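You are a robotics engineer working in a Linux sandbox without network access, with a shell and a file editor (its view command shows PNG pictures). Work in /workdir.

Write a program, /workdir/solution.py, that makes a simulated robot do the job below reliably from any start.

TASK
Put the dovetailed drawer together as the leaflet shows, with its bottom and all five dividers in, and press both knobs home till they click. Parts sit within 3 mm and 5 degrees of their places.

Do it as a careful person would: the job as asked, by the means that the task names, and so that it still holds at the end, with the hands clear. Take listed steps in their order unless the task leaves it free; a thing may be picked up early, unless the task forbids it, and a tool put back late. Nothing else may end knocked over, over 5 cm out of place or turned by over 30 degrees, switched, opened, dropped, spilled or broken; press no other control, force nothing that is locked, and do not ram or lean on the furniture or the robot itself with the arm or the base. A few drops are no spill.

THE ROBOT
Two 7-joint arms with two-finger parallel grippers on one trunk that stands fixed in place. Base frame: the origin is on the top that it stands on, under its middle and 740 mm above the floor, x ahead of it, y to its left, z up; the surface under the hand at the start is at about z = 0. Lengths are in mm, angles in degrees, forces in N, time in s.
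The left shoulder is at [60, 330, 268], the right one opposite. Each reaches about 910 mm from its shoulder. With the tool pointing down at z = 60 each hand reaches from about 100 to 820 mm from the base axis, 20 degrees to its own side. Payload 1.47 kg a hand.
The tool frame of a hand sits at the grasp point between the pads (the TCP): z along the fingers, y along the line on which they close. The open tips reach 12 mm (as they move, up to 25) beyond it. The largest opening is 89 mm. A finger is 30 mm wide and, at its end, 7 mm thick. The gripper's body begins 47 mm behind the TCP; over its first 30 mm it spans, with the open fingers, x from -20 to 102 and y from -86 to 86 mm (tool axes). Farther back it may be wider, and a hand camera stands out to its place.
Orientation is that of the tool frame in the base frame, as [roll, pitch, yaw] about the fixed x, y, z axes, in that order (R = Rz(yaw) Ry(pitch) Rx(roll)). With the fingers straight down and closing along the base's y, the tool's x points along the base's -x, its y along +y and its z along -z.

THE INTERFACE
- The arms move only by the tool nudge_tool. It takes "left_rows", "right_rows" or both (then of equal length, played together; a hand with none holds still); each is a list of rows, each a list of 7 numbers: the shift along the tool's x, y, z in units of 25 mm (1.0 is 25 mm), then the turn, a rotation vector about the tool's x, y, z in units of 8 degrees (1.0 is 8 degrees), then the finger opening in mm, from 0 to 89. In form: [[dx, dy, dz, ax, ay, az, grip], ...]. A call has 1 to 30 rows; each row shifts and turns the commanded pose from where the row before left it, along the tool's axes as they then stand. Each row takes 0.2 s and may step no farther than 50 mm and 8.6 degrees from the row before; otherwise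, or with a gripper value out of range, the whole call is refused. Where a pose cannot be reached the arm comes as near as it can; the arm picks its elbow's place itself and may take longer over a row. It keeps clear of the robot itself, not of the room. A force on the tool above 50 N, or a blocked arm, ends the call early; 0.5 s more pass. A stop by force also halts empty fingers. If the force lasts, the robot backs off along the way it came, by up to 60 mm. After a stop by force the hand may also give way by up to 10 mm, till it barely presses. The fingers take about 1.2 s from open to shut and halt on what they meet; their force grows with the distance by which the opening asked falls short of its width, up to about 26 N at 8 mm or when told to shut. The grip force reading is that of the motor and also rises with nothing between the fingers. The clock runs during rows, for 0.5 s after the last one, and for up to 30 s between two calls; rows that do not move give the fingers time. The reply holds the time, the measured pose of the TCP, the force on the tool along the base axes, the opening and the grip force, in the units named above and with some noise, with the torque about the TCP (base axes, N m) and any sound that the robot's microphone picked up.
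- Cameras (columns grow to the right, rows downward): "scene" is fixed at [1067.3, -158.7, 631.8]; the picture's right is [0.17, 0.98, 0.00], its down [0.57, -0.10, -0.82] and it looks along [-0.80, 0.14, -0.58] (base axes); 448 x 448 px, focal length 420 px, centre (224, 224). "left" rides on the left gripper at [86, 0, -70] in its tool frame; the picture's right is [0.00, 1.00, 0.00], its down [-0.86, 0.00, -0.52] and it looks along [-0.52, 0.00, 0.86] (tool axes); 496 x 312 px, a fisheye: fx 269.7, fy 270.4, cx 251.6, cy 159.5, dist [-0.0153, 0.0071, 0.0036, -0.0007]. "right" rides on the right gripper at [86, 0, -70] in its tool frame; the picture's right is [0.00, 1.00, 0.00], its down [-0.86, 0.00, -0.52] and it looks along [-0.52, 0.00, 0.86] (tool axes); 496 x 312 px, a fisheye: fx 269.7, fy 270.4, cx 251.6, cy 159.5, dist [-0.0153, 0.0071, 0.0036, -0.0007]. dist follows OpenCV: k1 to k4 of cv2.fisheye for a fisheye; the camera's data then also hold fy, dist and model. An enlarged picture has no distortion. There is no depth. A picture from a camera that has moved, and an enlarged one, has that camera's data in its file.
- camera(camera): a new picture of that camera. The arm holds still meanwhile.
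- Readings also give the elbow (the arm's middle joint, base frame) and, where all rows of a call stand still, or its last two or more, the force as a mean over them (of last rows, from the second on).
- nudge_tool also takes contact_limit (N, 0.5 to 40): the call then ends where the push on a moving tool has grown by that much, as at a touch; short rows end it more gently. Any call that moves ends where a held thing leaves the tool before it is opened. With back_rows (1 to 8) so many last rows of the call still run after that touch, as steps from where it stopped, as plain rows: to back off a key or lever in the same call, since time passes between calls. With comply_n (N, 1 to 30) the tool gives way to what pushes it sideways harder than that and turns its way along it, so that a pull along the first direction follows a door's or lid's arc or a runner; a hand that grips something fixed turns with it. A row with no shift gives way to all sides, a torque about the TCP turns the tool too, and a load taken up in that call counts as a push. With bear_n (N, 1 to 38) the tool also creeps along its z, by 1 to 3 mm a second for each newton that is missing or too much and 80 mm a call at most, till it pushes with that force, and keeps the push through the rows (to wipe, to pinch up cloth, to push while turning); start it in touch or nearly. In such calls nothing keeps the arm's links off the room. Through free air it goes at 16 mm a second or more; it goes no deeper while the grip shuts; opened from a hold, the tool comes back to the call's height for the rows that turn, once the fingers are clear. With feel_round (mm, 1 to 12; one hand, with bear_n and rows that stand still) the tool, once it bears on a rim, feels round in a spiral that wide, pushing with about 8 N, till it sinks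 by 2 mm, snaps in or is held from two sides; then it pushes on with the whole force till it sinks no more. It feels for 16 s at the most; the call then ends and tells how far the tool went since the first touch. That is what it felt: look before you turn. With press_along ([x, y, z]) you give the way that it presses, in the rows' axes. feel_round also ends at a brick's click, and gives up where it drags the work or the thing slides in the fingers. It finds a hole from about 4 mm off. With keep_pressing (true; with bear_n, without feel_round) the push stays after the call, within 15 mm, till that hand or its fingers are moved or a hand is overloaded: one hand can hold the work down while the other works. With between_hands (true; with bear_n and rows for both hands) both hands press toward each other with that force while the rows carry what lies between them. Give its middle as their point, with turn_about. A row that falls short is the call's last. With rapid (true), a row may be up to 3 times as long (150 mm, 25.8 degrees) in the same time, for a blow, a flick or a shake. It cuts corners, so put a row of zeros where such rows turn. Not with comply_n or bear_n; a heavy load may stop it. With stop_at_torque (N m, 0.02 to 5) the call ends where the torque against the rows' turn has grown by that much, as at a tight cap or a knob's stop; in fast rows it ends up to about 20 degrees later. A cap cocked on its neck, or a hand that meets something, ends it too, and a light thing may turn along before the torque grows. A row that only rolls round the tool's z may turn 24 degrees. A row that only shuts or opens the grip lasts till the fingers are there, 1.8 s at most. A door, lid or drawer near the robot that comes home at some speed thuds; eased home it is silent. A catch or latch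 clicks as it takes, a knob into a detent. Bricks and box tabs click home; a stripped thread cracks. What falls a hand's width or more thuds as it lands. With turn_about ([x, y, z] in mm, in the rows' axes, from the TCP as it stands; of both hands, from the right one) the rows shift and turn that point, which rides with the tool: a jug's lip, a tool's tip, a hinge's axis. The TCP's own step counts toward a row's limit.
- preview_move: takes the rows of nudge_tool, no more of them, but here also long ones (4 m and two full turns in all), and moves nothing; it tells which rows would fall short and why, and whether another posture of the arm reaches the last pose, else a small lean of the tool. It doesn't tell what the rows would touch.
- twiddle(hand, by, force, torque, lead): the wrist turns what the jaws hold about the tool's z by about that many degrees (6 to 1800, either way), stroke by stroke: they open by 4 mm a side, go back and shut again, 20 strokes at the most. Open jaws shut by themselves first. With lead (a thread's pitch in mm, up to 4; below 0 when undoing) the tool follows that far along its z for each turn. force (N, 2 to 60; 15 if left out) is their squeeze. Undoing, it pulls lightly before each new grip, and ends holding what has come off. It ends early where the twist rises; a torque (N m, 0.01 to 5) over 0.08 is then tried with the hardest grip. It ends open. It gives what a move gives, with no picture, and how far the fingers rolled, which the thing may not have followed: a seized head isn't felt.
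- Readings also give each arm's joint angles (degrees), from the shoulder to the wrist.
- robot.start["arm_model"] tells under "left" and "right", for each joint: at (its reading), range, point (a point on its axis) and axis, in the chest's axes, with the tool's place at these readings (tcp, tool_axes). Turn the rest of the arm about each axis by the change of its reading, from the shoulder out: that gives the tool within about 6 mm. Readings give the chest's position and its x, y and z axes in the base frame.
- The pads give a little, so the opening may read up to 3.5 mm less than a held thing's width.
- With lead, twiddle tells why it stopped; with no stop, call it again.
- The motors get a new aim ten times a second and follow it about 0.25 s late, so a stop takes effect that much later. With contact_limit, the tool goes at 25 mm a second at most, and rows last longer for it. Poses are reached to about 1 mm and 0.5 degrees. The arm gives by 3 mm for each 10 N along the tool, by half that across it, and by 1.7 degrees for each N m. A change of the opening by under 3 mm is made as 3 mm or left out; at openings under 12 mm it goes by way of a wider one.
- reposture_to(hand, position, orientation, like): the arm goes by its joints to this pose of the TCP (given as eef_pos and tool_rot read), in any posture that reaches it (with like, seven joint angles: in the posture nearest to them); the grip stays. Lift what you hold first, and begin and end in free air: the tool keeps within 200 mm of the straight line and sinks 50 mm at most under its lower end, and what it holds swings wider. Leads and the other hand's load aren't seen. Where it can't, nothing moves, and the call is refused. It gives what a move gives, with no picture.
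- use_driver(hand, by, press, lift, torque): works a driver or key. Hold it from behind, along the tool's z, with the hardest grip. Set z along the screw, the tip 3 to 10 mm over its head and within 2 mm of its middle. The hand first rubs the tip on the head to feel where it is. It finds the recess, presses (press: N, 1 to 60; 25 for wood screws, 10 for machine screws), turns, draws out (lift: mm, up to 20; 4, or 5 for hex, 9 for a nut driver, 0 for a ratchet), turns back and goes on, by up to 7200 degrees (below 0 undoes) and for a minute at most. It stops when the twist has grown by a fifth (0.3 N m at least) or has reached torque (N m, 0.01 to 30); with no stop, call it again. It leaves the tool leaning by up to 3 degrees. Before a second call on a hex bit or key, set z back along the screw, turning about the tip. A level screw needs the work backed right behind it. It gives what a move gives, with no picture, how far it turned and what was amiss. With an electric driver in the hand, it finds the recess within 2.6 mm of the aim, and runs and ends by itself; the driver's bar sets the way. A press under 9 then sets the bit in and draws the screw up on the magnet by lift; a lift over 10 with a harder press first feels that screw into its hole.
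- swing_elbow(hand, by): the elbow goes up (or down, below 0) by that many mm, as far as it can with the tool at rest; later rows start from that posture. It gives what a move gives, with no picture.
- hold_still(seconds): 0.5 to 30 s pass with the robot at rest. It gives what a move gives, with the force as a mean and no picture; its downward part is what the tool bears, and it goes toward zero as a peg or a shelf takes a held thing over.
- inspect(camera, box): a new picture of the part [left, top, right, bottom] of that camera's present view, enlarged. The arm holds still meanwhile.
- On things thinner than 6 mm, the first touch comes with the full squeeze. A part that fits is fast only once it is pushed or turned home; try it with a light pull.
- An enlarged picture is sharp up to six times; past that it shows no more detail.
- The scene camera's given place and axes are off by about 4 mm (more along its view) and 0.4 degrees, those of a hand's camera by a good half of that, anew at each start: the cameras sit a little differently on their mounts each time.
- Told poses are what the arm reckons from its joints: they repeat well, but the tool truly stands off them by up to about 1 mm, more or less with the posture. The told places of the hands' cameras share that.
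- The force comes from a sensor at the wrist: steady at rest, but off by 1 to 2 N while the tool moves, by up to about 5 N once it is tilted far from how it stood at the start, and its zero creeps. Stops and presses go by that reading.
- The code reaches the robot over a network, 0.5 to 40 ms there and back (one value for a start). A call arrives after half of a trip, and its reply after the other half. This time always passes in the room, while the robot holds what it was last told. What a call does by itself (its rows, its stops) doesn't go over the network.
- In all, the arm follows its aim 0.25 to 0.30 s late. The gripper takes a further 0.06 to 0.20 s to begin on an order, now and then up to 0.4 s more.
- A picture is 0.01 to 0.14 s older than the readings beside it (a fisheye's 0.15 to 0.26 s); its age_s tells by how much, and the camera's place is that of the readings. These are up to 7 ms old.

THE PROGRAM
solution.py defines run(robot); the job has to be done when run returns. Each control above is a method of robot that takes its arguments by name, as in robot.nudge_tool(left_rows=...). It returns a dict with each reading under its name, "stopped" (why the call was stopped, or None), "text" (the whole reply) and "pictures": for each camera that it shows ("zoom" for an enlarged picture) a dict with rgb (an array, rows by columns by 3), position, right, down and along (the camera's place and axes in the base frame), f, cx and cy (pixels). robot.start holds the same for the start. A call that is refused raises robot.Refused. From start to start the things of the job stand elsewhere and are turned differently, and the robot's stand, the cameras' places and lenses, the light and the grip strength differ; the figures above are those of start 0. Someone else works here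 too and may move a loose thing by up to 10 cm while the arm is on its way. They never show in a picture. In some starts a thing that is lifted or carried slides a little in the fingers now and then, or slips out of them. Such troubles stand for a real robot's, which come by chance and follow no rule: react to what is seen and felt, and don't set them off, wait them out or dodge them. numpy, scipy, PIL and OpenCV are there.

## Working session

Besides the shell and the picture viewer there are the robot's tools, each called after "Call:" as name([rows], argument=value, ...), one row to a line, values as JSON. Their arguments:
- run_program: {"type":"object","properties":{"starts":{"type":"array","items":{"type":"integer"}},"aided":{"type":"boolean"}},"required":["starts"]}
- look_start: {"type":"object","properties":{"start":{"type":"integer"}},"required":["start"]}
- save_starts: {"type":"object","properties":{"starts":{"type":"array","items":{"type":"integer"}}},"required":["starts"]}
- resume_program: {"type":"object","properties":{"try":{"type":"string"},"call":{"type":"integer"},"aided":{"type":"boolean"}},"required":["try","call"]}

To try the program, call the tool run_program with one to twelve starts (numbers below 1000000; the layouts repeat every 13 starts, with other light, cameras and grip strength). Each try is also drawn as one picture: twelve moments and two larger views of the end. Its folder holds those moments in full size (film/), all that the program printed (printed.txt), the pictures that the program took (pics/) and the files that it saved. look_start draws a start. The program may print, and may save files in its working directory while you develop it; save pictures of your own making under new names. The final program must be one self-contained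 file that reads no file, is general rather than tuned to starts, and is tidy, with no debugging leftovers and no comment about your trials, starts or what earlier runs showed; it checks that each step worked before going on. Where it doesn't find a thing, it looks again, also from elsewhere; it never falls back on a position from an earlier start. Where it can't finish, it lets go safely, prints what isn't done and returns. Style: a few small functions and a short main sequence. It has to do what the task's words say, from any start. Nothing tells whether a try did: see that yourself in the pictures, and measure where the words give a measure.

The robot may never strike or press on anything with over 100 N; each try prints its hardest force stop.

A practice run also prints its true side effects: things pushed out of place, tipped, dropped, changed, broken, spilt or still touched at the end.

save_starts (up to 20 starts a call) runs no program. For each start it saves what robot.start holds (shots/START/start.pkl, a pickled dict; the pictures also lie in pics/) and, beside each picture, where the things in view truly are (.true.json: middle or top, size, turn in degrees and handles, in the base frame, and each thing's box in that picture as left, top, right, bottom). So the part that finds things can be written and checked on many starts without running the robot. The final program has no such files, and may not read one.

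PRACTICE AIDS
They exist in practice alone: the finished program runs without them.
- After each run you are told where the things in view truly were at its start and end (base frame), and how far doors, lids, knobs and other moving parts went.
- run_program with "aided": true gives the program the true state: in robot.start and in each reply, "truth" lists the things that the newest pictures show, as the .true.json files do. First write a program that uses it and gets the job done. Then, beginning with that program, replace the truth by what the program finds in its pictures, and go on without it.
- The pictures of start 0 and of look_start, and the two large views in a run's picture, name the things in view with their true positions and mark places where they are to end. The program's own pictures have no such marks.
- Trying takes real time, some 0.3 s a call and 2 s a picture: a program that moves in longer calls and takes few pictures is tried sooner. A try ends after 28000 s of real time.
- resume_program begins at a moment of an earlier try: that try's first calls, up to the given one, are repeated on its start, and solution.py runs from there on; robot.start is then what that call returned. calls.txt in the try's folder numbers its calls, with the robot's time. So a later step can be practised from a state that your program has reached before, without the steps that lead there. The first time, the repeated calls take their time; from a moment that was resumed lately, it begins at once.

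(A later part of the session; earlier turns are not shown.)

```bash
cd /workdir; cat src/g_cell.py src/h_find.py
```

```text
HOPELESS = 300


def looking(spot, yaw, dip=90):
    """The pose of an upright camera at the spot that looks along the yaw, so many degrees downward."""
    return pose(*spot, ry=dip - 90, rz=yaw) @ pose(rx=180, rz=-90)


class Cell:
    """The robot and all that it knows of its table."""

    def __init__(self, robot):
        self.robot = robot
        self.arms = [Arm(self, "left"), Arm(self, "right")]
        self.stand = Body("stand", boxes=[((-70, -44, 0), (80, 44, 130)), ((-22, -22, 0), (22, 22, 900))])
        self.top = Body("table", boxes=[((-2000, -2000, -100), (2000, 2000, -3))])
        self.parts, self.views, self.close_views, self.bumps = [], [], [], []
        ring = np.array([(np.cos(a), np.sin(a), 0) for a in np.arange(12) * np.pi / 6])
        self.room = np.vstack([centre + radius * ring for arm in self.arms for centre, radius in
                               ((arm.chain.point[0], 200), (arm.aim[:3, 3], 130), (arm.chain.point[0] + (300, 0, 0), 130))])
        self.ground = Ground(self.room)
        self.choose_homes()

    @property
    def bodies(self):
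        return self.parts + [self.stand, self.top] + [arm.hand for arm in self.arms]

    def call(self, tool, **arguments):
        reply = getattr(self.robot, tool)(**arguments)
        for arm in self.arms:
            arm.read(reply)
        return reply

    def choose_homes(self):
        """Give each arm its resting postures: the clear ones among some folded and some upright ones, turned outward."""
        homes = np.array([(-outward, -33, 0, 100, 0, 110, 0) for outward in (70, 45, 20, 0)]
                         + [(-outward, -20, 0, 35, 0, 35, 0) for outward in (0, 60, 120, 165, -45)], float)
        for arm in self.arms:
            cost = arm.clash(homes, 89, other_q=homes[0], margin=40)
            arm.homes = homes[cost < cost.min() + 3]
            arm.home = arm.homes[0]

    def rest(self, arm):
        """Swing an arm to its resting posture, after the other one if that is in the way; failing that, to a nearer one."""
        home = lambda a: abs(a.q - a.home).max() < 5 or a.swing(a.home)
        for posture in (arm.home, *arm.homes[np.argsort(norm(arm.homes - arm.q, axis=1))[:2]]):
            arm.home = posture
            if home(arm) or home(arm.other) and home(arm):
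                return
        raise Trouble(f"the {arm.name} arm finds no way back")

    def make_way(self, arm, path, opening):
        """Rest the other arm where it leaves room for this one's path."""
        idle = arm.other
        hindrance = [arm.clashes(path, opening, bodies=[], other_q=home)[1].max() + k / 4 + (abs(home - idle.q).max() > 5)
                     for k, home in enumerate(idle.homes)]
        idle.home = idle.homes[np.argmin(hindrance)]
        self.rest(idle)

    def go(self, arm, poses, opening, alone=True, without=None):
        """Swing an arm to the last of these poses, in a posture from which it can go back through them all."""
        bodies = [b for b in self.bodies if b is not without]
        for _ in range(3):
            cost, path = arm.plan(poses, opening, bodies=bodies, other_q=ASIDE)
            if cost < HOPELESS and alone and not arm.other.held:
                self.make_way(arm, path, opening)
            cost, path = arm.plan(poses, opening, bodies=bodies)
            if cost < HOPELESS and arm.swing(path[-1]):
                if gap(arm.aim, poses[-1])[0] < 10 or arm.move(poses[-1]):
                    return
                arm.refused.append(path[-1])
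        raise Trouble(f"the {arm.name} arm finds no clear way")

    def gaze(self, arms, target, yaws, dips):
        """Bring the camera of one of these arms to look at a point, best along these yaws. Returns that arm, or None."""
        best = 15, None, None
        for off, dip, distance, roll in product((0, 25, -25, 50, -50), dips, (260, 340), (180, 0)):
            loss = abs(off) / 15 + (dip != dips[0]) + (distance - 260) / 60
            for arm, yaw in product(arms, yaws) if loss + 1 < best[0] else ():
                camera = looking(target, yaw + off, dip) @ pose(z=-distance, rz=roll) @ pose(rx=-8)
                cost, path = arm.plan([camera @ inv(arm.mount)], 0, margin=28, other_q=None if arm.other.held else arm.other.home)
                if cost + loss < best[0] and arm.other.held:
                    way = arm.route(path[0])
                    cost += HOPELESS if way is None else 3 * (len(way) - 2)
                best = min(best, (cost + loss, arm, path), key=lambda entry: entry[0])
        _, arm, path = best
        if arm:
            if not arm.other.held:
                self.rest(arm.other)
            arm.move(grip=0, wait=1)
            if arm.swing(path[0]):
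                return arm
            arm.swing(arm.home)

    def watch(self, arm, target, yaws):
        """Let the other hand's camera look on from the side at a point where this arm is about to work."""
        if self.gaze([arm.other], target, yaws, (30, 45)):
            arm.other.watching, arm.other.witness.local = True, np.eye(4)

    def survey(self):
        """Look down on the table from a net of places, going outward as far as the table is seen to go."""
        spots = [np.array([x, y, 450.0]) for x in (130, 330, 530) for y in range(-600, 700, 200)]
        self.views, self.close_views, near = [], [], np.indices((15, 15, 1)).reshape(3, -1).T * 10 - (70, 70, 0)
        for arm in sorted(self.arms, key=lambda a: a.aim[2, 3]):
            arm.move(pose(z=max(0, 340 - arm.aim[2, 3])) @ arm.aim, grip=89, wait=1)
            self.views.append(arm.scan())
        self.rest(self.arms[1])
        for arm, side in zip(self.arms, (1, -1)):
            mine = [s for s in spots if s[1] * side >= 0 and norm(s[:2]) > 150]
            while True:
                self.ground = Ground(self.room, self.views, self.parts)
                ready = [s for s in mine if self.ground.at(self.ground.table, s + near).mean() > 0.25]
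                if not ready:
                    break
                spot = min(ready, key=lambda s: norm(s - arm.camera.world()[:3, 3]))
                mine = [s for s in mine if s is not spot]
                facing = np.degrees(np.arctan2(*(spot - arm.chain.point[0])[1::-1]))
                plans = [arm.plan([looking(spot, facing + yaw) @ inv(arm.mount)], 89) for yaw in (0, 60, -60, 180)]
                cost, path = min(plans, key=lambda plan: plan[0])
                if cost < 12 and arm.swing(path[0]):
                    self.views.append(arm.scan())
            self.rest(arm)


# ---------------------------------------------------------------- finding the parts

SURE = 0.5  # the share of its edges that has to be seen of a part
LOST = pose(x=-3000)
PITCH = 3
SPOTS = np.stack(np.meshgrid(np.arange(-150, 800, PITCH), np.arange(-650, 750, PITCH), 0, indexing="ij"), -1)[:, :, 0]


def ends(part, height=1, T=None):
    """Spots for enlarged pictures of the part's ends, at this share of its height."""
    T = part.world() if T is None else T
    if part.name == "knob":
        return [(apply(T, (15, 0, 0)), 60)]
    length, _, top = part.size
    return [(point, 60) for point in apply(T, [(x, 0, top * height) for x in (15 - length / 2, length / 2 - 15)])]


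def wood_at(views, z, known):
    """A map of where wood is at the height z: there it shows in nearly all the views."""
    total, worst, count = np.zeros((3, *SPOTS.shape[:2]), np.float32)
    for view in views:
        wood = np.maximum(np.clip((view.warmth() - 0.12) / 0.3, 0, 1), view.picture["rgb"][..., 0] > 250)
        pixels = view.project((SPOTS + (0, 0, z)).reshape(-1, 3)).reshape(*total.shape, 2)
        value = sample(wood.astype(np.float32), pixels)
        steep = norm(SPOTS - view.picture["position"], axis=2) < 1.6 * view.picture["position"][2]
        seen = view.inside(pixels) & steep & ~np.isnan(value)
        doubt = np.where(seen, (1 - value) ** 2, 0)
        total, worst, count = total + doubt, np.maximum(worst, doubt), count + seen
    wood = np.clip(1 - (total - 0.5 * worst * (count > 4)) / np.sqrt(count + 1) * 2, 0, 1) * np.minimum(count / 2, 1)
    for part in known:
        local = apply(inv(part.world()), SPOTS + (0, 0, z))
        for low, high in part.boxes:
            wood[((local > low - 6) & (local < high + 6)).all(-1)] = 0
    return wood


def bars(wood, length, width, count):
    """Poses of the strips in the map that are most like a lone bar of this size."""
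    reach = int(np.hypot(length, width) / 2 / PITCH) + 10
    cells = np.moveaxis(np.indices((2 * reach + 1, 2 * reach + 1, 1))[..., 0] - reach, 0, -1) * PITCH
    scores, half = [], np.array([length, width]) / 2
    for yaw in range(0, 180, 3):
        x, y = (abs(apply(pose(rz=-yaw), cells)[..., :2]) - half).transpose(2, 0, 1)
        zones = ((x < -4) & (y < -1), 1), ((x < 0) & (abs(y - 12) < 3), -0.7), ((abs(x - 14) < 9) & (y < -1), -0.4)
        scores.append(cv2.filter2D(wood, -1, sum(zone * weight / zone.sum() for zone, weight in zones)))
    best, yaws, found = np.max(scores, 0), np.argmax(scores, 0) * 3, []
    while len(found) < count and best.max() > 0.25:
        peak = np.unravel_index(np.argmax(best), best.shape)
        found.append(pose(*SPOTS[peak], rz=yaws[peak]))
        best[(abs(apply(inv(found[-1]), SPOTS)[..., :2]) < half + (0, 9)).all(-1)] = 0
    return found


def blobs(wood, count):
    """Poses of the patches in the map that are most like a lone thing of a knob's size."""
    score = ndimage.gaussian_filter(wood, 6 / PITCH) - 1.5 * ndimage.gaussian_filter(wood, 20 / PITCH)
    peaks = (score == ndimage.maximum_filter(score, 9)) & (score > 0.08)
    return [pose(*spot) for spot in SPOTS[peaks][np.argsort(-score[peaks])[:count]]]


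def rests(part, fallen):
    """The ways in which the part may rest, as (pose, a height at which it shows as a bar, that bar's width)."""
    _, thickness, height = part.size
    if fallen:
        return [(pose(0, side * height / 2, thickness / 2, rx=side * 90), thickness, height) for side in (1, -1)]
    return [(pose(z=12), height, 10) if thickness < 6 else (np.eye(4), height - 12, 10)]


def guesses(cell, views, part, fallen):
    """Where the part may be by the wood in the views, each as (level place, its pose on that place)."""
    known = [p for p in cell.parts if not p.rides(part)]
    if part.name == "knob":
        return [(T @ pose(rz=yaw), Knob.LYING) for T in blobs(wood_at(views, 12, known), 8) for yaw in range(0, 360, 45)]
    lead = next((p for p in cell.parts if p.parent is part), part)
    middle = apply(lead.local, lead.middle)
    ways = rests(part, fallen) if lead is part else [(pose(y=-middle[1]), middle[2] + lead.size[2] / 2 - 12, 10)]
    return [(T @ pose(rz=flip), rest) for rest, z, width in ways
            for T in bars(wood_at(views, z, known), lead.size[0], width, 5) for flip in (0, 180)]


Trial = namedtuple("Trial", "part local pivot share weight put_off", defaults=[0, 0, False])


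def try_out(cell, views, trial, search, rise=0):
    """Fit a part that is not yet found from a trial pose; rise is how unsure its height is."""
    part = trial.part
    part.local, part.pivot = trial.local, trial.pivot
    near = sorted(views, key=lambda view: norm(view.picture["position"] - trial.local[:3, 3]))[:8]
    unsure = (4, 4, rise, 0, 0, 15) if part.name == "knob" else (5, 4, rise, 0, 0, 2)
    found = np.hstack(list(fit(near, cell.bodies, {part: unsure}, search).values()))
    middles = [apply(p.world(), p.middle) for p in cell.parts if p.rides(part) and len(p.points)]
    found &= not any(body.holds(middles, 5) for body in cell.parts if not body.rides(part) and len(body.points))
    local, part.local = raised(part.local, trial.local[2, 3] - part.local[2, 3]), LOST
    return trial._replace(local=local, share=share(found), weight=weight(found))


def locate(cell, parts, fallen=False, hunches=()):
    """Find these like parts in the wide views, and make sure of each from close by."""
    places = guesses(cell, cell.views, parts[0], fallen)
    trials = [Trial(part, T @ rest, rest) for part in parts for T, rest in places] + list(hunches)
    trials = [try_out(cell, cell.views, trial, 10) for trial in trials]
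    for _ in range(4 + 2 * len(parts)):
        trials = [t for t in trials if t.part.local is LOST]
        best = max(trials, key=lambda t: t.share, default=None)
        if best is None or best.share < 0.25:
            break
        middle, yaw = apply(best.local, best.part.middle), yaw_of(best.local)
        here = [t for t in trials if norm(apply(t.local, t.part.middle) - middle) < 30]
        trials = [t for t in trials if not any(t is h for h in here)]
        arm = cell.gaze(cell.arms, middle, (yaw + 90, yaw - 90), (75, 55))
        if not arm and not best.put_off:
            trials += [t._replace(share=t.share / 2, put_off=True) for t in here]
            continue
        close = arm.look(*ends(best.part, T=best.local)) if arm else cell.views
        results = sorted((try_out(cell, close, t, 6, 3) for t in here), key=lambda t: -t.weight)
        best = results[0]
        results += [try_out(cell, close, best._replace(part=p), 4, 3) for p in parts if p.local is LOST]
        results += [try_out(cell, close, best._replace(local=pose(x, y) @ best.local), 6, 3)
                    for x, y in product((-9, 0, 9), repeat=2) if 0.4 < best.share < 0.75]
        print("LOCATE", best.part.name, middle[:2], round(best.share, 2), [f"{t.part.name[0]} {t.share:.2f} {t.weight:.0f}" for t in results[:3] + results[len(here):]])
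        best = max(results, key=lambda t: t.weight)
        if best.share > (0.7 if best.part.name == "knob" else 0.6):
            best.part.local, best.part.pivot = best.local, best.pivot
            cell.close_views += close if arm else []


def calibrate(cell, boards):
    """Find how the cameras truly sit on the hands, from the same boards seen from many places."""
    free = {board: (2, 2, 0, 0, 0, 1) for board in boards if board.parent is None and board.local is not LOST}
    if free:
        free.update({arm.camera: (2.5, 2.5, 5, 0.3, 0.3, 0.3) for arm in cell.arms})
        fit(cell.views + cell.close_views, cell.bodies, free, 6)
```

```bash
cd /workdir; cat src/i_job.py src/j_hands.py
```

```text
# ---------------------------------------------------------------- the drawer and where to build it

TILT = 40


class Kit:
    """The parts of the drawer, each with its seat in the drawer."""

    def __init__(self):
        self.drawer = Body("drawer", (232, 18, 62), local=LOST)
        self.front, self.back = make_front(), make_back()
        self.sides = [make_side("left side", -1), make_side("right side", 1)]
        self.rack, (self.bottom, *self.dividers) = make_rack()
        self.knobs = [Knob(), Knob()]
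        self.boards = [self.front, *self.sides, self.back]
        self.parts = self.boards + [self.rack, self.bottom] + self.dividers + self.knobs
        seats = [pose(y=-9)] + [pose(x, SIDE_Y, rz=90) for x in (-SIDE_X, SIDE_X)] + [pose(0, BACK_Y, 12), None]
        seats += [pose(0, 0, 10, rx=-90)] + [pose(0, y, 12) for y in LONG_Y]
        seats += [pose(SHORT_X[k], np.mean(LONG_Y), 12, rz=90) for k in (1, 0, 2)]
        seats += [pose(x, -35.5, HOLE_Z, rz=90) for x in (-HOLE_X, HOLE_X)]
        for part, seat in zip(self.parts, seats):
            part.seat = seat
            part.local = LOST if part.parent is None else part.local


def grasps(part):
    """Tool poses on the part with which it can be set in; the end of a board that lies under the camera stays in view."""
    if part.name == "knob":
        return holds(part)[:1]
    length, _, height = part.size
    shift = 0 if part.name == "front" else max(0, length / 2 - 76)
    depth = {"front": 31, "long divider": 18, "short divider": 18}.get(part.name, 22)
    flips = (0,) if "side" in part.name else (0, 180)
    return [pose(rz=flip) @ pose(-shift, 0, height + 25 - depth) @ DOWN for flip in flips]


def knob_holds():
    """Tool poses on a lying knob: upright by its head, then leaning by its head, by its two ends and by its peg."""
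    leans = list(product((25, -25, 42, -42), (0, 22, -22), (0, 180)))
    ways = [(0, 12.9, 0, flip, -3, 14.6) for flip in (0, 180)]
    ways += [(0, 12.9, lean, flip + skew, -8 * np.sign(lean), 16) for lean, skew, flip in leans]
    ways += [(10.5, 8.5, lean, 90 + flip + skew, -9 * np.sign(lean), 18.5 + abs(lean) / 18) for lean, skew, flip in leans]
    ways += [(22.5, 2.3, 66, skew, -15, 25) for skew in (0, 12, -12, 24, -24)]
    return [inv(Knob.LYING) @ pose(x, 0, z, ry=lean, rz=yaw) @ pose(shift, 0, height) @ DOWN for x, z, lean, yaw, shift, height in ways]


def holds(part):
    """Tool poses on the part with which it can be taken from above, as it now stands or lies."""
    if part.name == "knob":
        return knob_holds()
    length, thickness, height = part.size
    found = grasps(part) + [pose(z=height, rx=180) @ grasp for grasp in grasps(part)]
    for end, face, flip in product((-1, 1), (90, -90), (0, 180)) if height < 80 else ():
        over = max(tip_reach(height) + 0.7 - thickness / 2, 18)
        found.append(pose(end * (length / 2 - 18), 0, height / 2, rx=face) @ pose(z=over, rz=flip) @ DOWN)
    return [hold for hold in found if (part.world() @ hold)[2, 2] < -0.68]


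def span(part, hold):
    """The part's width between the fingers."""
    if part.name == "knob":
        return 37.7 if abs(hold[0, 1]) > 0.7 else 12.5 if hold[0, 3] > 20 else 25
    return part.size[1 if abs(hold[1, 1]) > 0.7 else 2]


def seats(part):
    """The poses in the drawer that are equally right for the part."""
    alike = part.name not in ("front", "left side", "right side", "knob")
    return [part.seat, part.seat @ pose(rz=180)] if alike else [part.seat]


def tilted(site, angle):
    """The drawer's pose when it is tipped over the outer lower edge of its front."""
    return site @ pose(y=-18) @ pose(rx=angle) @ pose(y=18)


def backing(x):
    """The pose of the shut fingers that stand behind the back."""
    return pose(x, BACK_Y + 22, 43, rz=-90) @ DOWN


def pressing(knob, before):
    """The pose of the shut fingers that stand so far before the head of a seated knob."""
    return knob.seat @ pose(-24.5 - before, 0, 12) @ DOWN


def way_in(site, part, seat, grasp):
    """The tool's poses from the part's seat outward."""
    if part.name == "bottom":
        return [tilted(site, TILT) @ pose(y=y) @ seat @ grasp for y in (0, 160)] + [
            tilted(site, TILT) @ pose(0, 175, 50) @ seat @ grasp]
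    T = site @ seat @ grasp
    if part.name == "knob":
        out = site @ pose(y=-25) @ seat @ grasp
        return [T, out, raised(out, 110)]
    return [T, raised(T, 130)]


def backed_off(T):
    """The tool's pose well back along its axis, and well up."""
    return raised(T @ pose(z=-130), max(0, 100 + 130 * T[2, 2]))


def way_up(part, hold):
    """The tool's poses from a hold to where it is free of the part, and the opening for that way."""
    T = part.world() @ hold
    return [T, T @ pose(z=-40) if part.name == "bottom" else backed_off(T)], span(part, hold) + (12 if part.name == "knob" else 18)


def helping(site, part, kit):
    """The ways in which the other hand can hold the drawer meanwhile, each as (poses, opening)."""
    if part.name == "bottom":
        holds = [kit.front.seat @ grasp for grasp in grasps(kit.front)]
        return [([tilted(site, TILT) @ T, site @ T, raised(site @ T, 130)], 36) for T in holds]
    if part.name == "knob":
        T = site @ backing(part.seat[0, 3])
        return [([T, raised(T, 130)], 0)]
    return []


def ways_to_pick(cell, part, bodies):
    """The usable holds of the part where it is, as (cost, arm, hold)."""
    others = [b for b in bodies if b is not part]
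    picks = [(arm.plan(*way_up(part, hold), bodies=others, other_q=ASIDE)[0] + 20 * abs(hold[0, 1]), arm, hold)
             for arm in cell.arms for hold in holds(part)]
    return sorted((pick for pick in picks if pick[0] < HOPELESS), key=lambda pick: pick[0])


Way = namedtuple("Way", "cost picker hold arm grasp seat aid", defaults=[None] * 6)


def best_way(cell, kit, site, part, bodies, picks):
    """The cheapest way to bring the part to its seat, with the picker's own hold or passed to the other hand."""
    best = Way(HOPELESS)
    for passed, (pick_cost, picker, hold), grasp in product((False, True), picks, grasps(part)):
        if passed:
            suits = part.name == "bottom" or part.name != "knob" and hold[:3, 2] @ grasp[:3, 2] < 0.5
        else:
            suits = np.less(gap(hold, grasp), (40, 40) if picker.held else (25, 12)).all()
        arm, grasp, pick_cost = (picker.other, grasp, pick_cost + 8) if passed else (picker, hold, pick_cost)
        if not suits or pick_cost + 2 > best.cost:
            continue
        aids = [(*arm.other.plan(poses, opening, bodies=[b for b in bodies if b not in (kit.front, kit.back)], other_q=ASIDE), poses)
                for poses, opening in helping(site, part, kit)] or [(0, [ASIDE], None)]
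        aid_cost, aid_path, aid = min(aids, key=lambda a: a[0])
        for seat in seats(part) if pick_cost + aid_cost < best.cost else ():
            cost, _ = arm.plan(way_in(site, part, seat, grasp), part.size[1] + 6, bodies=bodies, other_q=aid_path[0])
            best = min(best, Way(pick_cost + aid_cost + cost, picker, hold, arm, grasp, seat, aid), key=lambda w: w.cost)
    return best


def free_room(cell, bodies):
    """A map of the distance to the table's edge, or to the nearest thing on it."""
    ground = cell.ground
    free = ground.table & (ground.height < 20) & ~ground.under(bodies, 5)
    return ground.CELL * (ndimage.distance_transform_edt(free) - ndimage.distance_transform_edt(~free))


def choose_site(cell, kit):
    """A free place for the drawer at which the arms can do every step."""
    fixed = [cell.stand, cell.top, kit.rack]
    standing = [p for p in kit.parts if p is not kit.front and p not in kit.knobs]
    patch = lambda xs, ys: np.array([(x, y, 0) for x in xs for y in ys], float)
    foot, ahead = patch(np.linspace(-112, 112, 9), np.linspace(-18, 146, 7)), patch((-70, -35, 0, 35, 70), (-70, -45, 165))
    now, later = free_room(cell, standing), free_room(cell, [kit.rack])
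    middles, ranked = patch(range(100, 600, 20), range(-400, 420, 20)), []
    for yaw in range(0, 360, 15):
        turn = pose(rz=yaw) @ pose(y=-64)
        room = cell.ground.at(now, middles[:, None] + apply(turn, foot)).min(1)
        spare = cell.ground.at(later, middles[:, None] + apply(turn, ahead)).min(1)
        knobs = sum((abs(apply(inv(turn), k.world()[:3, 3] - middles)[:, :2] - (0, 45)) < (145, 135)).all(1) for k in kit.knobs)
        wrists = [middles[:, None] + apply(turn, [(0, -s * 250 + 100, 0)]) for s in (1, -1)]
        reach = [[abs(norm(w[:, 0, :2] - arm.chain.point[0, :2], axis=1) - 330) for arm in cell.arms] for w in wrists]
        strain = np.minimum(reach[0][0] + reach[1][1], reach[0][1] + reach[1][0])
        cost = np.maximum(35 - room, 0) / 4 + np.maximum(15 - spare, 0) / 5 + 2 * knobs + strain / 80
        ranked += [(c, pose(*m) @ turn) for c, m in zip(cost[room > 10], middles[room > 10])]
    checks = [kit.bottom, kit.knobs[0], kit.knobs[1], *kit.sides, kit.back, kit.dividers[0], kit.dividers[-1], kit.front]
    scene = {p: fixed + (standing if p in kit.boards[:3] else kit.dividers if p is kit.bottom else []) for p in checks}
    picks = {p: ways_to_pick(cell, p, fixed) for p in checks if p not in kit.knobs}
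    picks.update({k: [(0, arm, grasps(k)[0]) for arm in cell.arms] for k in kit.knobs})
    best, tried = (np.inf, None), []
    for cost, site in sorted(ranked, key=lambda entry: entry[0]):
        if len(tried) == 14 or cost + 8 > best[0]:
            break
        if all(gap(site, T)[0] > 50 or gap(site, T)[1] > 25 for T in tried):
            tried.append(site)
            for part in checks:
                if cost < best[0] and picks[part]:
                    others = [b for b in scene[part] if b is not part]
                    cost += best_way(cell, kit, site, part, others, picks[part]).cost - picks[part][0][0]
            best = min(best, (cost, site), key=lambda entry: entry[0])
    if best[1] is None:
        raise Trouble("there is no room to build the drawer")
    return best[1]


def take_stock(cell, kit):
    """Survey the table, and find the drawer and every part that is not in it."""
    holders = [body for body in (kit.drawer, kit.rack) if any(part.parent is body for part in kit.parts)]
    groups = [[body] for body in holders] + [[kit.front], [kit.back], kit.sides, [kit.bottom], kit.dividers[:2],
                                             kit.dividers[2:], kit.knobs]
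    groups = [loose for group in groups if (loose := [part for part in group if part.parent is None])]
    hunches = [Trial(part, part.local, part.pivot) for group in groups for part in group if part.local is not LOST]
    for hunch in hunches:
        hunch.part.local = LOST
    cell.parts = kit.parts
    cell.survey()
    for fallen, group in product((False, True), groups):
        lost = [part for part in group if part.local is LOST]
        if lost:
            locate(cell, lost, fallen, [hunch for hunch in hunches if hunch.part in lost])
            if lost[0] in (kit.front, *kit.sides) and not hunches:
                calibrate(cell, kit.boards + [kit.rack])
    cell.ground = Ground(cell.room, cell.views, kit.parts)
    cell.choose_homes()


# ---------------------------------------------------------------- handling

def in_hand(part):
    """How unsure the pose of a part between the fingers is."""
    return (1.5, 0.7, 1.5, 0, 4, 2) if part.name == "knob" else (2, 1, 2, 0.3, 1, 0.3)


def spot(arm, part, search):
    """Measure where a loose part stands."""
    before, upright = part.local, part.world()[2, 2]
    rise, enough = (0.7, SURE) if abs(upright) > 0.5 else (0, 0.8 * SURE)
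    unsure = {"knob": (3, 3, rise, 0, 0, 10), "bottom": (3, 1.5, rise, 3, 0, 1)}.get(part.name, (3, 3, rise, 0.3, 0, 1.5))
    if refit(arm.look(*ends(part, (1 + upright) / 2)), arm.cell.bodies, {part: unsure}, search)[part] < enough:
        part.local = before
        raise Trouble(f"the {part.name} is not where it was")


def close_on(arm, part, hold):
    """Go the last way in to a hold, and shut the fingers on the part."""
    T = part.world() @ hold
    arm.move(T @ pose(z=-30))
    if not arm.move(T, step=3, contact_limit=5) and gap(T, arm.hand.local)[0] > 3:
        raise Trouble(f"the fingers meet something on their way to the {part.name}")
    offset = arm.steer(T, along=T[:3, 2])
    arm.move(grip=0, wait=1)
    if abs(arm.opening - span(part, hold)) > (6 if part.name == "knob" else 3.5):
        raise Trouble(f"the fingers have missed the {part.name}")
    return offset


def take(arm, part):
    """Note that the part is now between the fingers, which have centred it."""
    part.attach(arm.hand)
    if abs(part.local[1, 0]) < 0.7:
        across, square = part.local[:3, 1 + np.argmax(abs(part.local[1, 1:3]))], np.eye(4)
        square[:3, :3] = Rotation.align_vectors([(0, np.sign(across[1]), 0)], [across])[0].as_matrix()
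        part.local = pose(y=-apply(square @ part.local, part.middle)[1]) @ square @ part.local
    part.pivot, arm.held = pose(z=-14) @ part.local, part


def let_go(arm, parent=None):
    part, arm.held = arm.held, None
    part.attach(parent)
    part.pivot = Knob.LYING if part.name == "knob" else pose(72, 0, -10) if "side" in part.name and parent else np.eye(4)
    arm.move(grip=arm.opening + 12, wait=1)


def pick(arm, part, hold):
    """Take the part and lift it."""
    way, opening = way_up(part, hold)
    arm.move(grip=opening, wait=1)
    arm.cell.go(arm, way, opening)
    spot(arm, part, 8)
    arm.move(part.world() @ hold @ pose(z=-36))
    spot(arm, part, 4)
    close_on(arm, part, hold)
    take(arm, part)
    clear = arm.aim @ inv(way[0]) @ way[1]
    if not (arm.move(arm.aim @ pose(z=-25), step=6) and arm.move(clear)):
        raise Trouble(f"the {part.name} does not come up")


def put_down(arm, goal):
    """Stand the held part on the table."""
    part = arm.held
    grasp = inv(part.local)
    arm.cell.go(arm, [goal @ grasp, raised(goal @ grasp, 40), backed_off(goal @ grasp)], arm.opening + 12)
    if part.name != "knob":
        refit(arm.look(*ends(part)), arm.cell.bodies, {part: in_hand(part)}, 6, part)
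    T = goal @ inv(part.local)
    arm.move(backed_off(T), raised(T, 40), raised(T, 12))
    if arm.move(raised(T, -10), step=1.2, contact_limit=3):
        raise Trouble(f"the {part.name} did not meet the table")
    let_go(arm)
    part.local = goal @ pose(*(inv(goal) @ part.local)[:2, 3])
    arm.move(raised(arm.aim, 40), backed_off(arm.aim))
    spot(arm, part, 6)


def way_to_take(T):
    """The taker's poses from its grasp outward; from the last one it sees the face of the part."""
    return [T, T @ pose(z=-70), T @ pose(0, np.copysign(110, T[2, 1]), -70)]


def meeting(giver, grasp):
    """The posture in which the giver best offers its part for this grasp of the other hand."""
    part, taker, best = giver.held, giver.other, (HOPELESS, None)
    inward, lever = -90 * np.sign(giver.chain.point[0, 1]), apply(part.pivot, part.middle)
    for place, turn, dip, roll in product(((400, 0, 300), (330, 0, 400), (470, 0, 380)), (0, 35, -35), (0, 45), range(0, 360, 90)):
        T = pose(*place, rz=inward + turn) @ pose(ry=90 + dip) @ pose(rz=roll) @ pose(*-(part.local @ grasp)[:3, 3] / 2)
        U, twist = T @ part.local @ grasp, abs(np.cross(lever, T[2, :3])[1]) / 20
        if best[0] > 4 + twist and U[1, 2] * inward < 0 and U[2, 2] < 0.1:
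            cost, path = giver.plan([T, T @ pose(z=-100)], giver.opening + 12, other_q=taker.home)
            if cost + twist < best[0]:
                cost += twist + taker.plan(way_to_take(U), part.size[1] + 18, other_q=path[0])[0]
                best = min(best, (cost, path[0]), key=lambda entry: entry[0])
    return best[1]


def hand_over(giver, grasp):
    """Pass the held part to the other hand."""
    part, taker, cell = giver.held, giver.other, giver.cell
    if (part.local @ grasp)[2, 2] > 0.5:  # the bottom is alike at both edges: count the free one as its top
        part.local, part.pivot = (T @ pose(z=part.size[2], rx=180) for T in (part.local, part.pivot))
    cell.rest(taker)
    posture, opening = meeting(giver, grasp), part.size[1] + 18
    if posture is None or not giver.swing(posture):
        raise Trouble(f"the hands cannot meet with the {part.name}")
    taker.move(grip=opening, wait=1)
    cell.go(taker, way_to_take(part.world() @ grasp), opening)
    for back, search in ((70, 8), (36, 4), (36, 3)):
        if refit(taker.look(*ends(part)), cell.bodies, {part: (2, 2, 2, 0.5, 1, 0.5)}, search, part)[part] < SURE:
            raise Trouble(f"the {taker.name} hand does not see the {part.name}")
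        taker.move(part.world() @ grasp @ pose(z=-back))
    close_on(taker, part, grasp)
    let_go(giver)
    take(taker, part)
    giver.move(giver.aim @ pose(z=-100))
```

```bash
cd /workdir; cat src/k_fit.py
```

```text
# ---------------------------------------------------------------- fitting a part into the drawer

def entry(part):
    """The shift from its seat at which the part is just clear of the drawer."""
    return np.array({"bottom": (0, 150, 0), "knob": (0, -15, 0)}.get(part.name, (0, 0, 66 - part.seat[2, 3])))


def guide(kit, part, y):
    """The drawer's pose as it counts for the part at this distance from the front: the sides may splay or sag."""
    if part in kit.sides + kit.knobs:
        return kit.drawer.world()
    frames, y = [side.world() @ inv(side.seat) for side in kit.sides], np.clip(y, 0, 144)
    a, b = (apply(T, (x, y, 10)) for T, x in zip(frames, (-SIDE_X, SIDE_X)))
    weights = (1, np.inf) if part.name in ("bottom", "short divider") else (np.inf, 1)
    T = pose(*(a + b) / 2)
    T[:3, :3] = Rotation.align_vectors([b - a, frames[0][:3, 1] + frames[1][:3, 1]], np.eye(3)[:2], weights)[0].as_matrix()
    return T @ pose(0, -y, -10)


def misfit(kit, part, seat):
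    """How far each corner of the part is from its place; the corners that a side carries count from that side."""
    places, carriers = apply(seat, part.corners()), [side.world() @ inv(side.seat) for side in kit.sides]
    frames = [kit.drawer.world()] * 2 if part in kit.sides + kit.knobs else carriers
    return np.where(places[:, :1] < 0, *[apply(inv(T) @ part.world(), part.corners()) for T in frames]) - places


def sight(arm, kit, search, spots=(), loose=None):
    """Measure the drawer, and a held or loose part, in the same pictures; with the other hand's too if it looks on."""
    tipped, views = kit.drawer.parent is not None, arm.look(*spots)
    free = {kit.drawer: (1.5, 1.5, 1.5, 0.7, 0.4, 0.5) if tipped else (1.5, 1.5, 0.7, 0, 0, 0.5)}
    if arm.other.watching:
        free[arm.other.witness] = 1.5, 1.5, 1.5, 0.3, 0.3, 0.3
        views += arm.other.look(*spots, camera=arm.other.witness)
    for side in kit.sides:
        if side.parent is kit.drawer:
            free[side] = (0, 0, 1.5, 0.3, 1, 0.7) if tipped else (0, 0, 0, 0, 0, 0.2 if kit.back.parent is kit.drawer else 0.7)
    if loose:
        free[loose] = 0.5, 0.5, 2, 0, 1, 0.3
    if arm.held:
        free[arm.held] = in_hand(arm.held)
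    before = {side: side.local for side in kit.sides if side.parent is kit.drawer and side is not loose}
    seen = refit(views, arm.cell.bodies, free, search, arm.held, [kit.front, arm.held, loose])
    for side in before:
        if gap(side.local, side.seat)[1] > 3.5:
            side.local = before[side]
    if arm.held and seen[arm.held] < SURE:
        raise Trouble(f"the {arm.held.name} is not to be seen between the fingers")
    if max(seen.get(board, 0) for board in kit.boards if board.parent is kit.drawer) < SURE:
        raise Trouble("the drawer is not where it was")
    if loose and seen[loose] < SURE:
        loose.attach(None)
        raise Trouble(f"the {loose.name} is not in its seat")


class Corners:
    """Leads the two corners of a held sheet in by feel, one after the other, so gently that it does not turn in the fingers."""

    TOUCH = 0.9
    TRIES = (0, 0), (0, 1.3), (0, -1.3), (1, 0.6), (1, -0.6), (1, 2.4), (1, -2.4), (2, 1.5), (2, 0), (1, 3.6), (1, -3.6)

    def __init__(self, line):
        self.arm, self.length, self.depth = line.arm, line.part.size[0], 16 if line.part.name == "bottom" else 10
        self.frame = line.place(line.start) @ inv(line.part.seat) @ line.seat
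        self.tool = inv(self.frame) @ self.arm.aim
        self.shifts, self.loads = np.zeros((2, 2, 3))  # of each corner: along the sheet, through it and outward
        self.arm.move(wait=3)
        self.zero = np.array([self.arm.force, self.arm.torque])

    def step(self):
        """Bring the corners to their shifts, and feel the load on each."""
        _, swing, lean = np.degrees((self.shifts[1] - self.shifts[0]) / self.length)
        self.arm.move(self.frame @ pose(*self.shifts.mean(0), ry=-lean, rz=swing) @ self.tool, wait=3)
        force, torque = ([self.arm.force, self.arm.torque] - self.zero) @ self.frame[:3, :3]
        moment = torque + np.cross(apply(inv(self.frame), self.arm.hand.local[:3, 3]), force)
        self.loads = force / 2 + np.outer((-1, 1), np.cross(moment, (1, 0, 0))) / self.length
        print("CORNER", self.shifts.ravel(), self.loads.ravel())

    def enter(self, k):
        """Lead corner k in; where it is stopped, lift it off and try a little to one side, or away from its end."""
        start, depth = self.shifts[k, :2].copy(), self.depth
        for inward, across in self.TRIES:
            self.shifts[:, 0], self.shifts[k:, 1] = start[0] + inward * (-1) ** k, start[1] + across
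            self.step()
            while self.loads[:, 2].sum() < self.TOUCH:
                if self.shifts[k, 2] <= -depth:
                    return True
                self.shifts[k, 2] -= 1
                self.step()
            depth = max(depth, 4 - self.shifts[k, 2])
            if depth > self.depth + 8:
                break
            self.shifts[k, 2] += 2.5
            self.step()
        return False

    def lead_in(self, first, second, across):
        """Returns whether both corners are in. Each comes so far inside its end's place: the first makes room for the second."""
        self.shifts[:, :2] = first, across
        if not self.enter(0):
            return False
        for shift in np.linspace(self.shifts[0, 0], -second, 7)[1:]:
            if self.loads[:, 0].sum() < self.TOUCH:
                self.shifts[:, 0] = shift
                self.step()
        if not self.enter(1):
            return False
        self.shifts[:, 2] = self.shifts[:, 2].min()
        for _ in range(4):
            self.shifts[:, 0] += np.clip(0.3 * self.loads[:, 0].sum() - 0.3 * self.shifts[0, 0], -0.7, 0.7)
            self.shifts[:, 1] += 0.4 * self.loads[:, 1]
            self.step()
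        return True


class Insertion:
    """The line along which the held part goes into its seat; places on it count in mm before the seat."""

    def __init__(self, arm, kit, seat):
        self.arm, self.kit, self.seat, self.part = arm, kit, seat, arm.held
        self.start = norm(entry(self.part))
        self.out = entry(self.part) / self.start
        if not arm.move(self.place(self.start + 12) @ inv(self.part.local), step=5, contact_limit=7):
            raise Trouble(f"the {self.part.name} meets something on its way")

    def place(self, before):
        T = pose(*self.out * before) @ self.seat
        return guide(self.kit, self.part, T[1, 3]) @ T

    def outward(self):
        return (self.place(1) - self.place(0))[:3, 3]

    def standing(self):
        """How far before its seat each corner of the part is, and how far the worst is off its line."""
        errors = misfit(self.kit, self.part, self.seat)
        return errors @ self.out, abs(errors - np.outer(errors @ self.out, self.out)).max()

    def go(self, before, step, **options):
        """Move straight along the line, till the part's foremost corner is so far before its seat."""
        return self.arm.move(pose(*self.outward() * (before - self.standing()[0].min())) @ self.arm.aim, step=step, **options)

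    def line_up(self):
        """Stand the part just before the entry, by what the cameras see of both."""
        for search in (4, 0, 0):
            sight(self.arm, self.kit, search, ends(self.part, 0))
            lead = apply(self.part.local, (29, 0, 0) if self.part in self.kit.knobs else (0, 0, 0))
            T = self.place(self.start) @ inv(self.part.local)
            change = norm(apply(T, lead) - apply(self.arm.hand.local, lead))
            self.arm.steer(T, lead, self.outward())
            if change < 1.5 and not search:
                break

    def feel(self):
        """Bear lightly where the part has caught, and go from side to side. Returns whether it has sunk."""
        caught = self.standing()[0].mean()
        for along, width in ((0, 1.6), (0, 2.4), (1, 2.4), (0, 3.2)):
            T = self.arm.aim
            self.arm.move(T @ pose(along, width), T @ pose(-along, -width), T, step=0.45, bear_n=3)
            print("FEEL", round(caught, 1), self.standing()[0].mean().round(1), self.arm.force)
            if self.standing()[0].mean() < caught - 2:
                return True
        return False

    def push(self):
        """Go on to the seat, and look. Returns whether the part got there."""
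        knob = self.part in self.kit.knobs
        for _ in range(2 if knob else 3):
            self.go(-8, 1.2, contact_limit=10 if knob else 5)
            sight(self.arm, self.kit, 4, ends(self.part))
            left, astray = self.standing()
            print("LEFT", self.part.name, left[[0, 4]], astray.round(1))
            if max(left.mean() + 0.5, astray) < {"bottom": 7, "knob": 6}.get(self.part.name, 3.5):
                return True
            if not (knob or self.feel()):
                break
        return False

    def slide_home(self):
        """Bring the lined-up part into its seat and let go of it; where it catches, back out and line it up afresh."""
        spread = norm(np.subtract(*[apply(side.world(), (76, 0, 10)) for side in self.kit.sides])) - 2 * SIDE_X
        insets = {"bottom": (2.4 - spread / 2, 1.5 - spread / 2, 0.6), "long divider": (0.8, 1.2, 0),
                  "short divider": (1.5, 1.9, 0)}.get(self.part.name)
        try:
            for tries_left in range(1 if self.part is self.kit.bottom else 3)[::-1]:
                if (insets is None or Corners(self).lead_in(*insets)) and self.push():
                    let_go(self.arm, self.kit.drawer)
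                    return self.assume_home()
                if tries_left:
                    self.go(self.start + 4, 4)
                    self.line_up()
            raise Trouble(f"the {self.part.name} does not go in")
        finally:
            if self.arm.held:
                self.go(self.start + 15, 4)

    def assume_home(self):
        self.part.local = inv(self.kit.drawer.world()) @ self.place(0)

    def make_sure(self):
        """Look whether the board that was let go is home; where an end stands out, press it with the shut fingers."""
        arm, part = self.arm, self.part
        arm.move(arm.aim @ pose(z=-60), step=10)
        above = arm.aim
        for _ in range(4):
            sight(arm, self.kit, 4, ends(part), part)
            proud, astray = self.standing()
            print("PROUD", part.name, proud[[1, 5]], astray.round(1))
            if proud.max() < 2.2 and astray < 4.5:
                return self.assume_home()
            flip = 0 if above[:3, 0] @ part.world()[:3, 0] < 0 else 180
            T = part.world() @ pose(0.55 * part.corners()[np.argmax(proud), 0], 0, part.size[2] + 25, rz=flip) @ DOWN
            arm.move(T @ pose(z=-8), grip=0, wait=4)
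            arm.move(T @ pose(z=proud.max() + 6), step=1.2, contact_limit=12)
            arm.move(T @ pose(z=-8), above)
            self.assume_home()
        part.attach(None)
        raise Trouble(f"the {part.name} does not go home")
```

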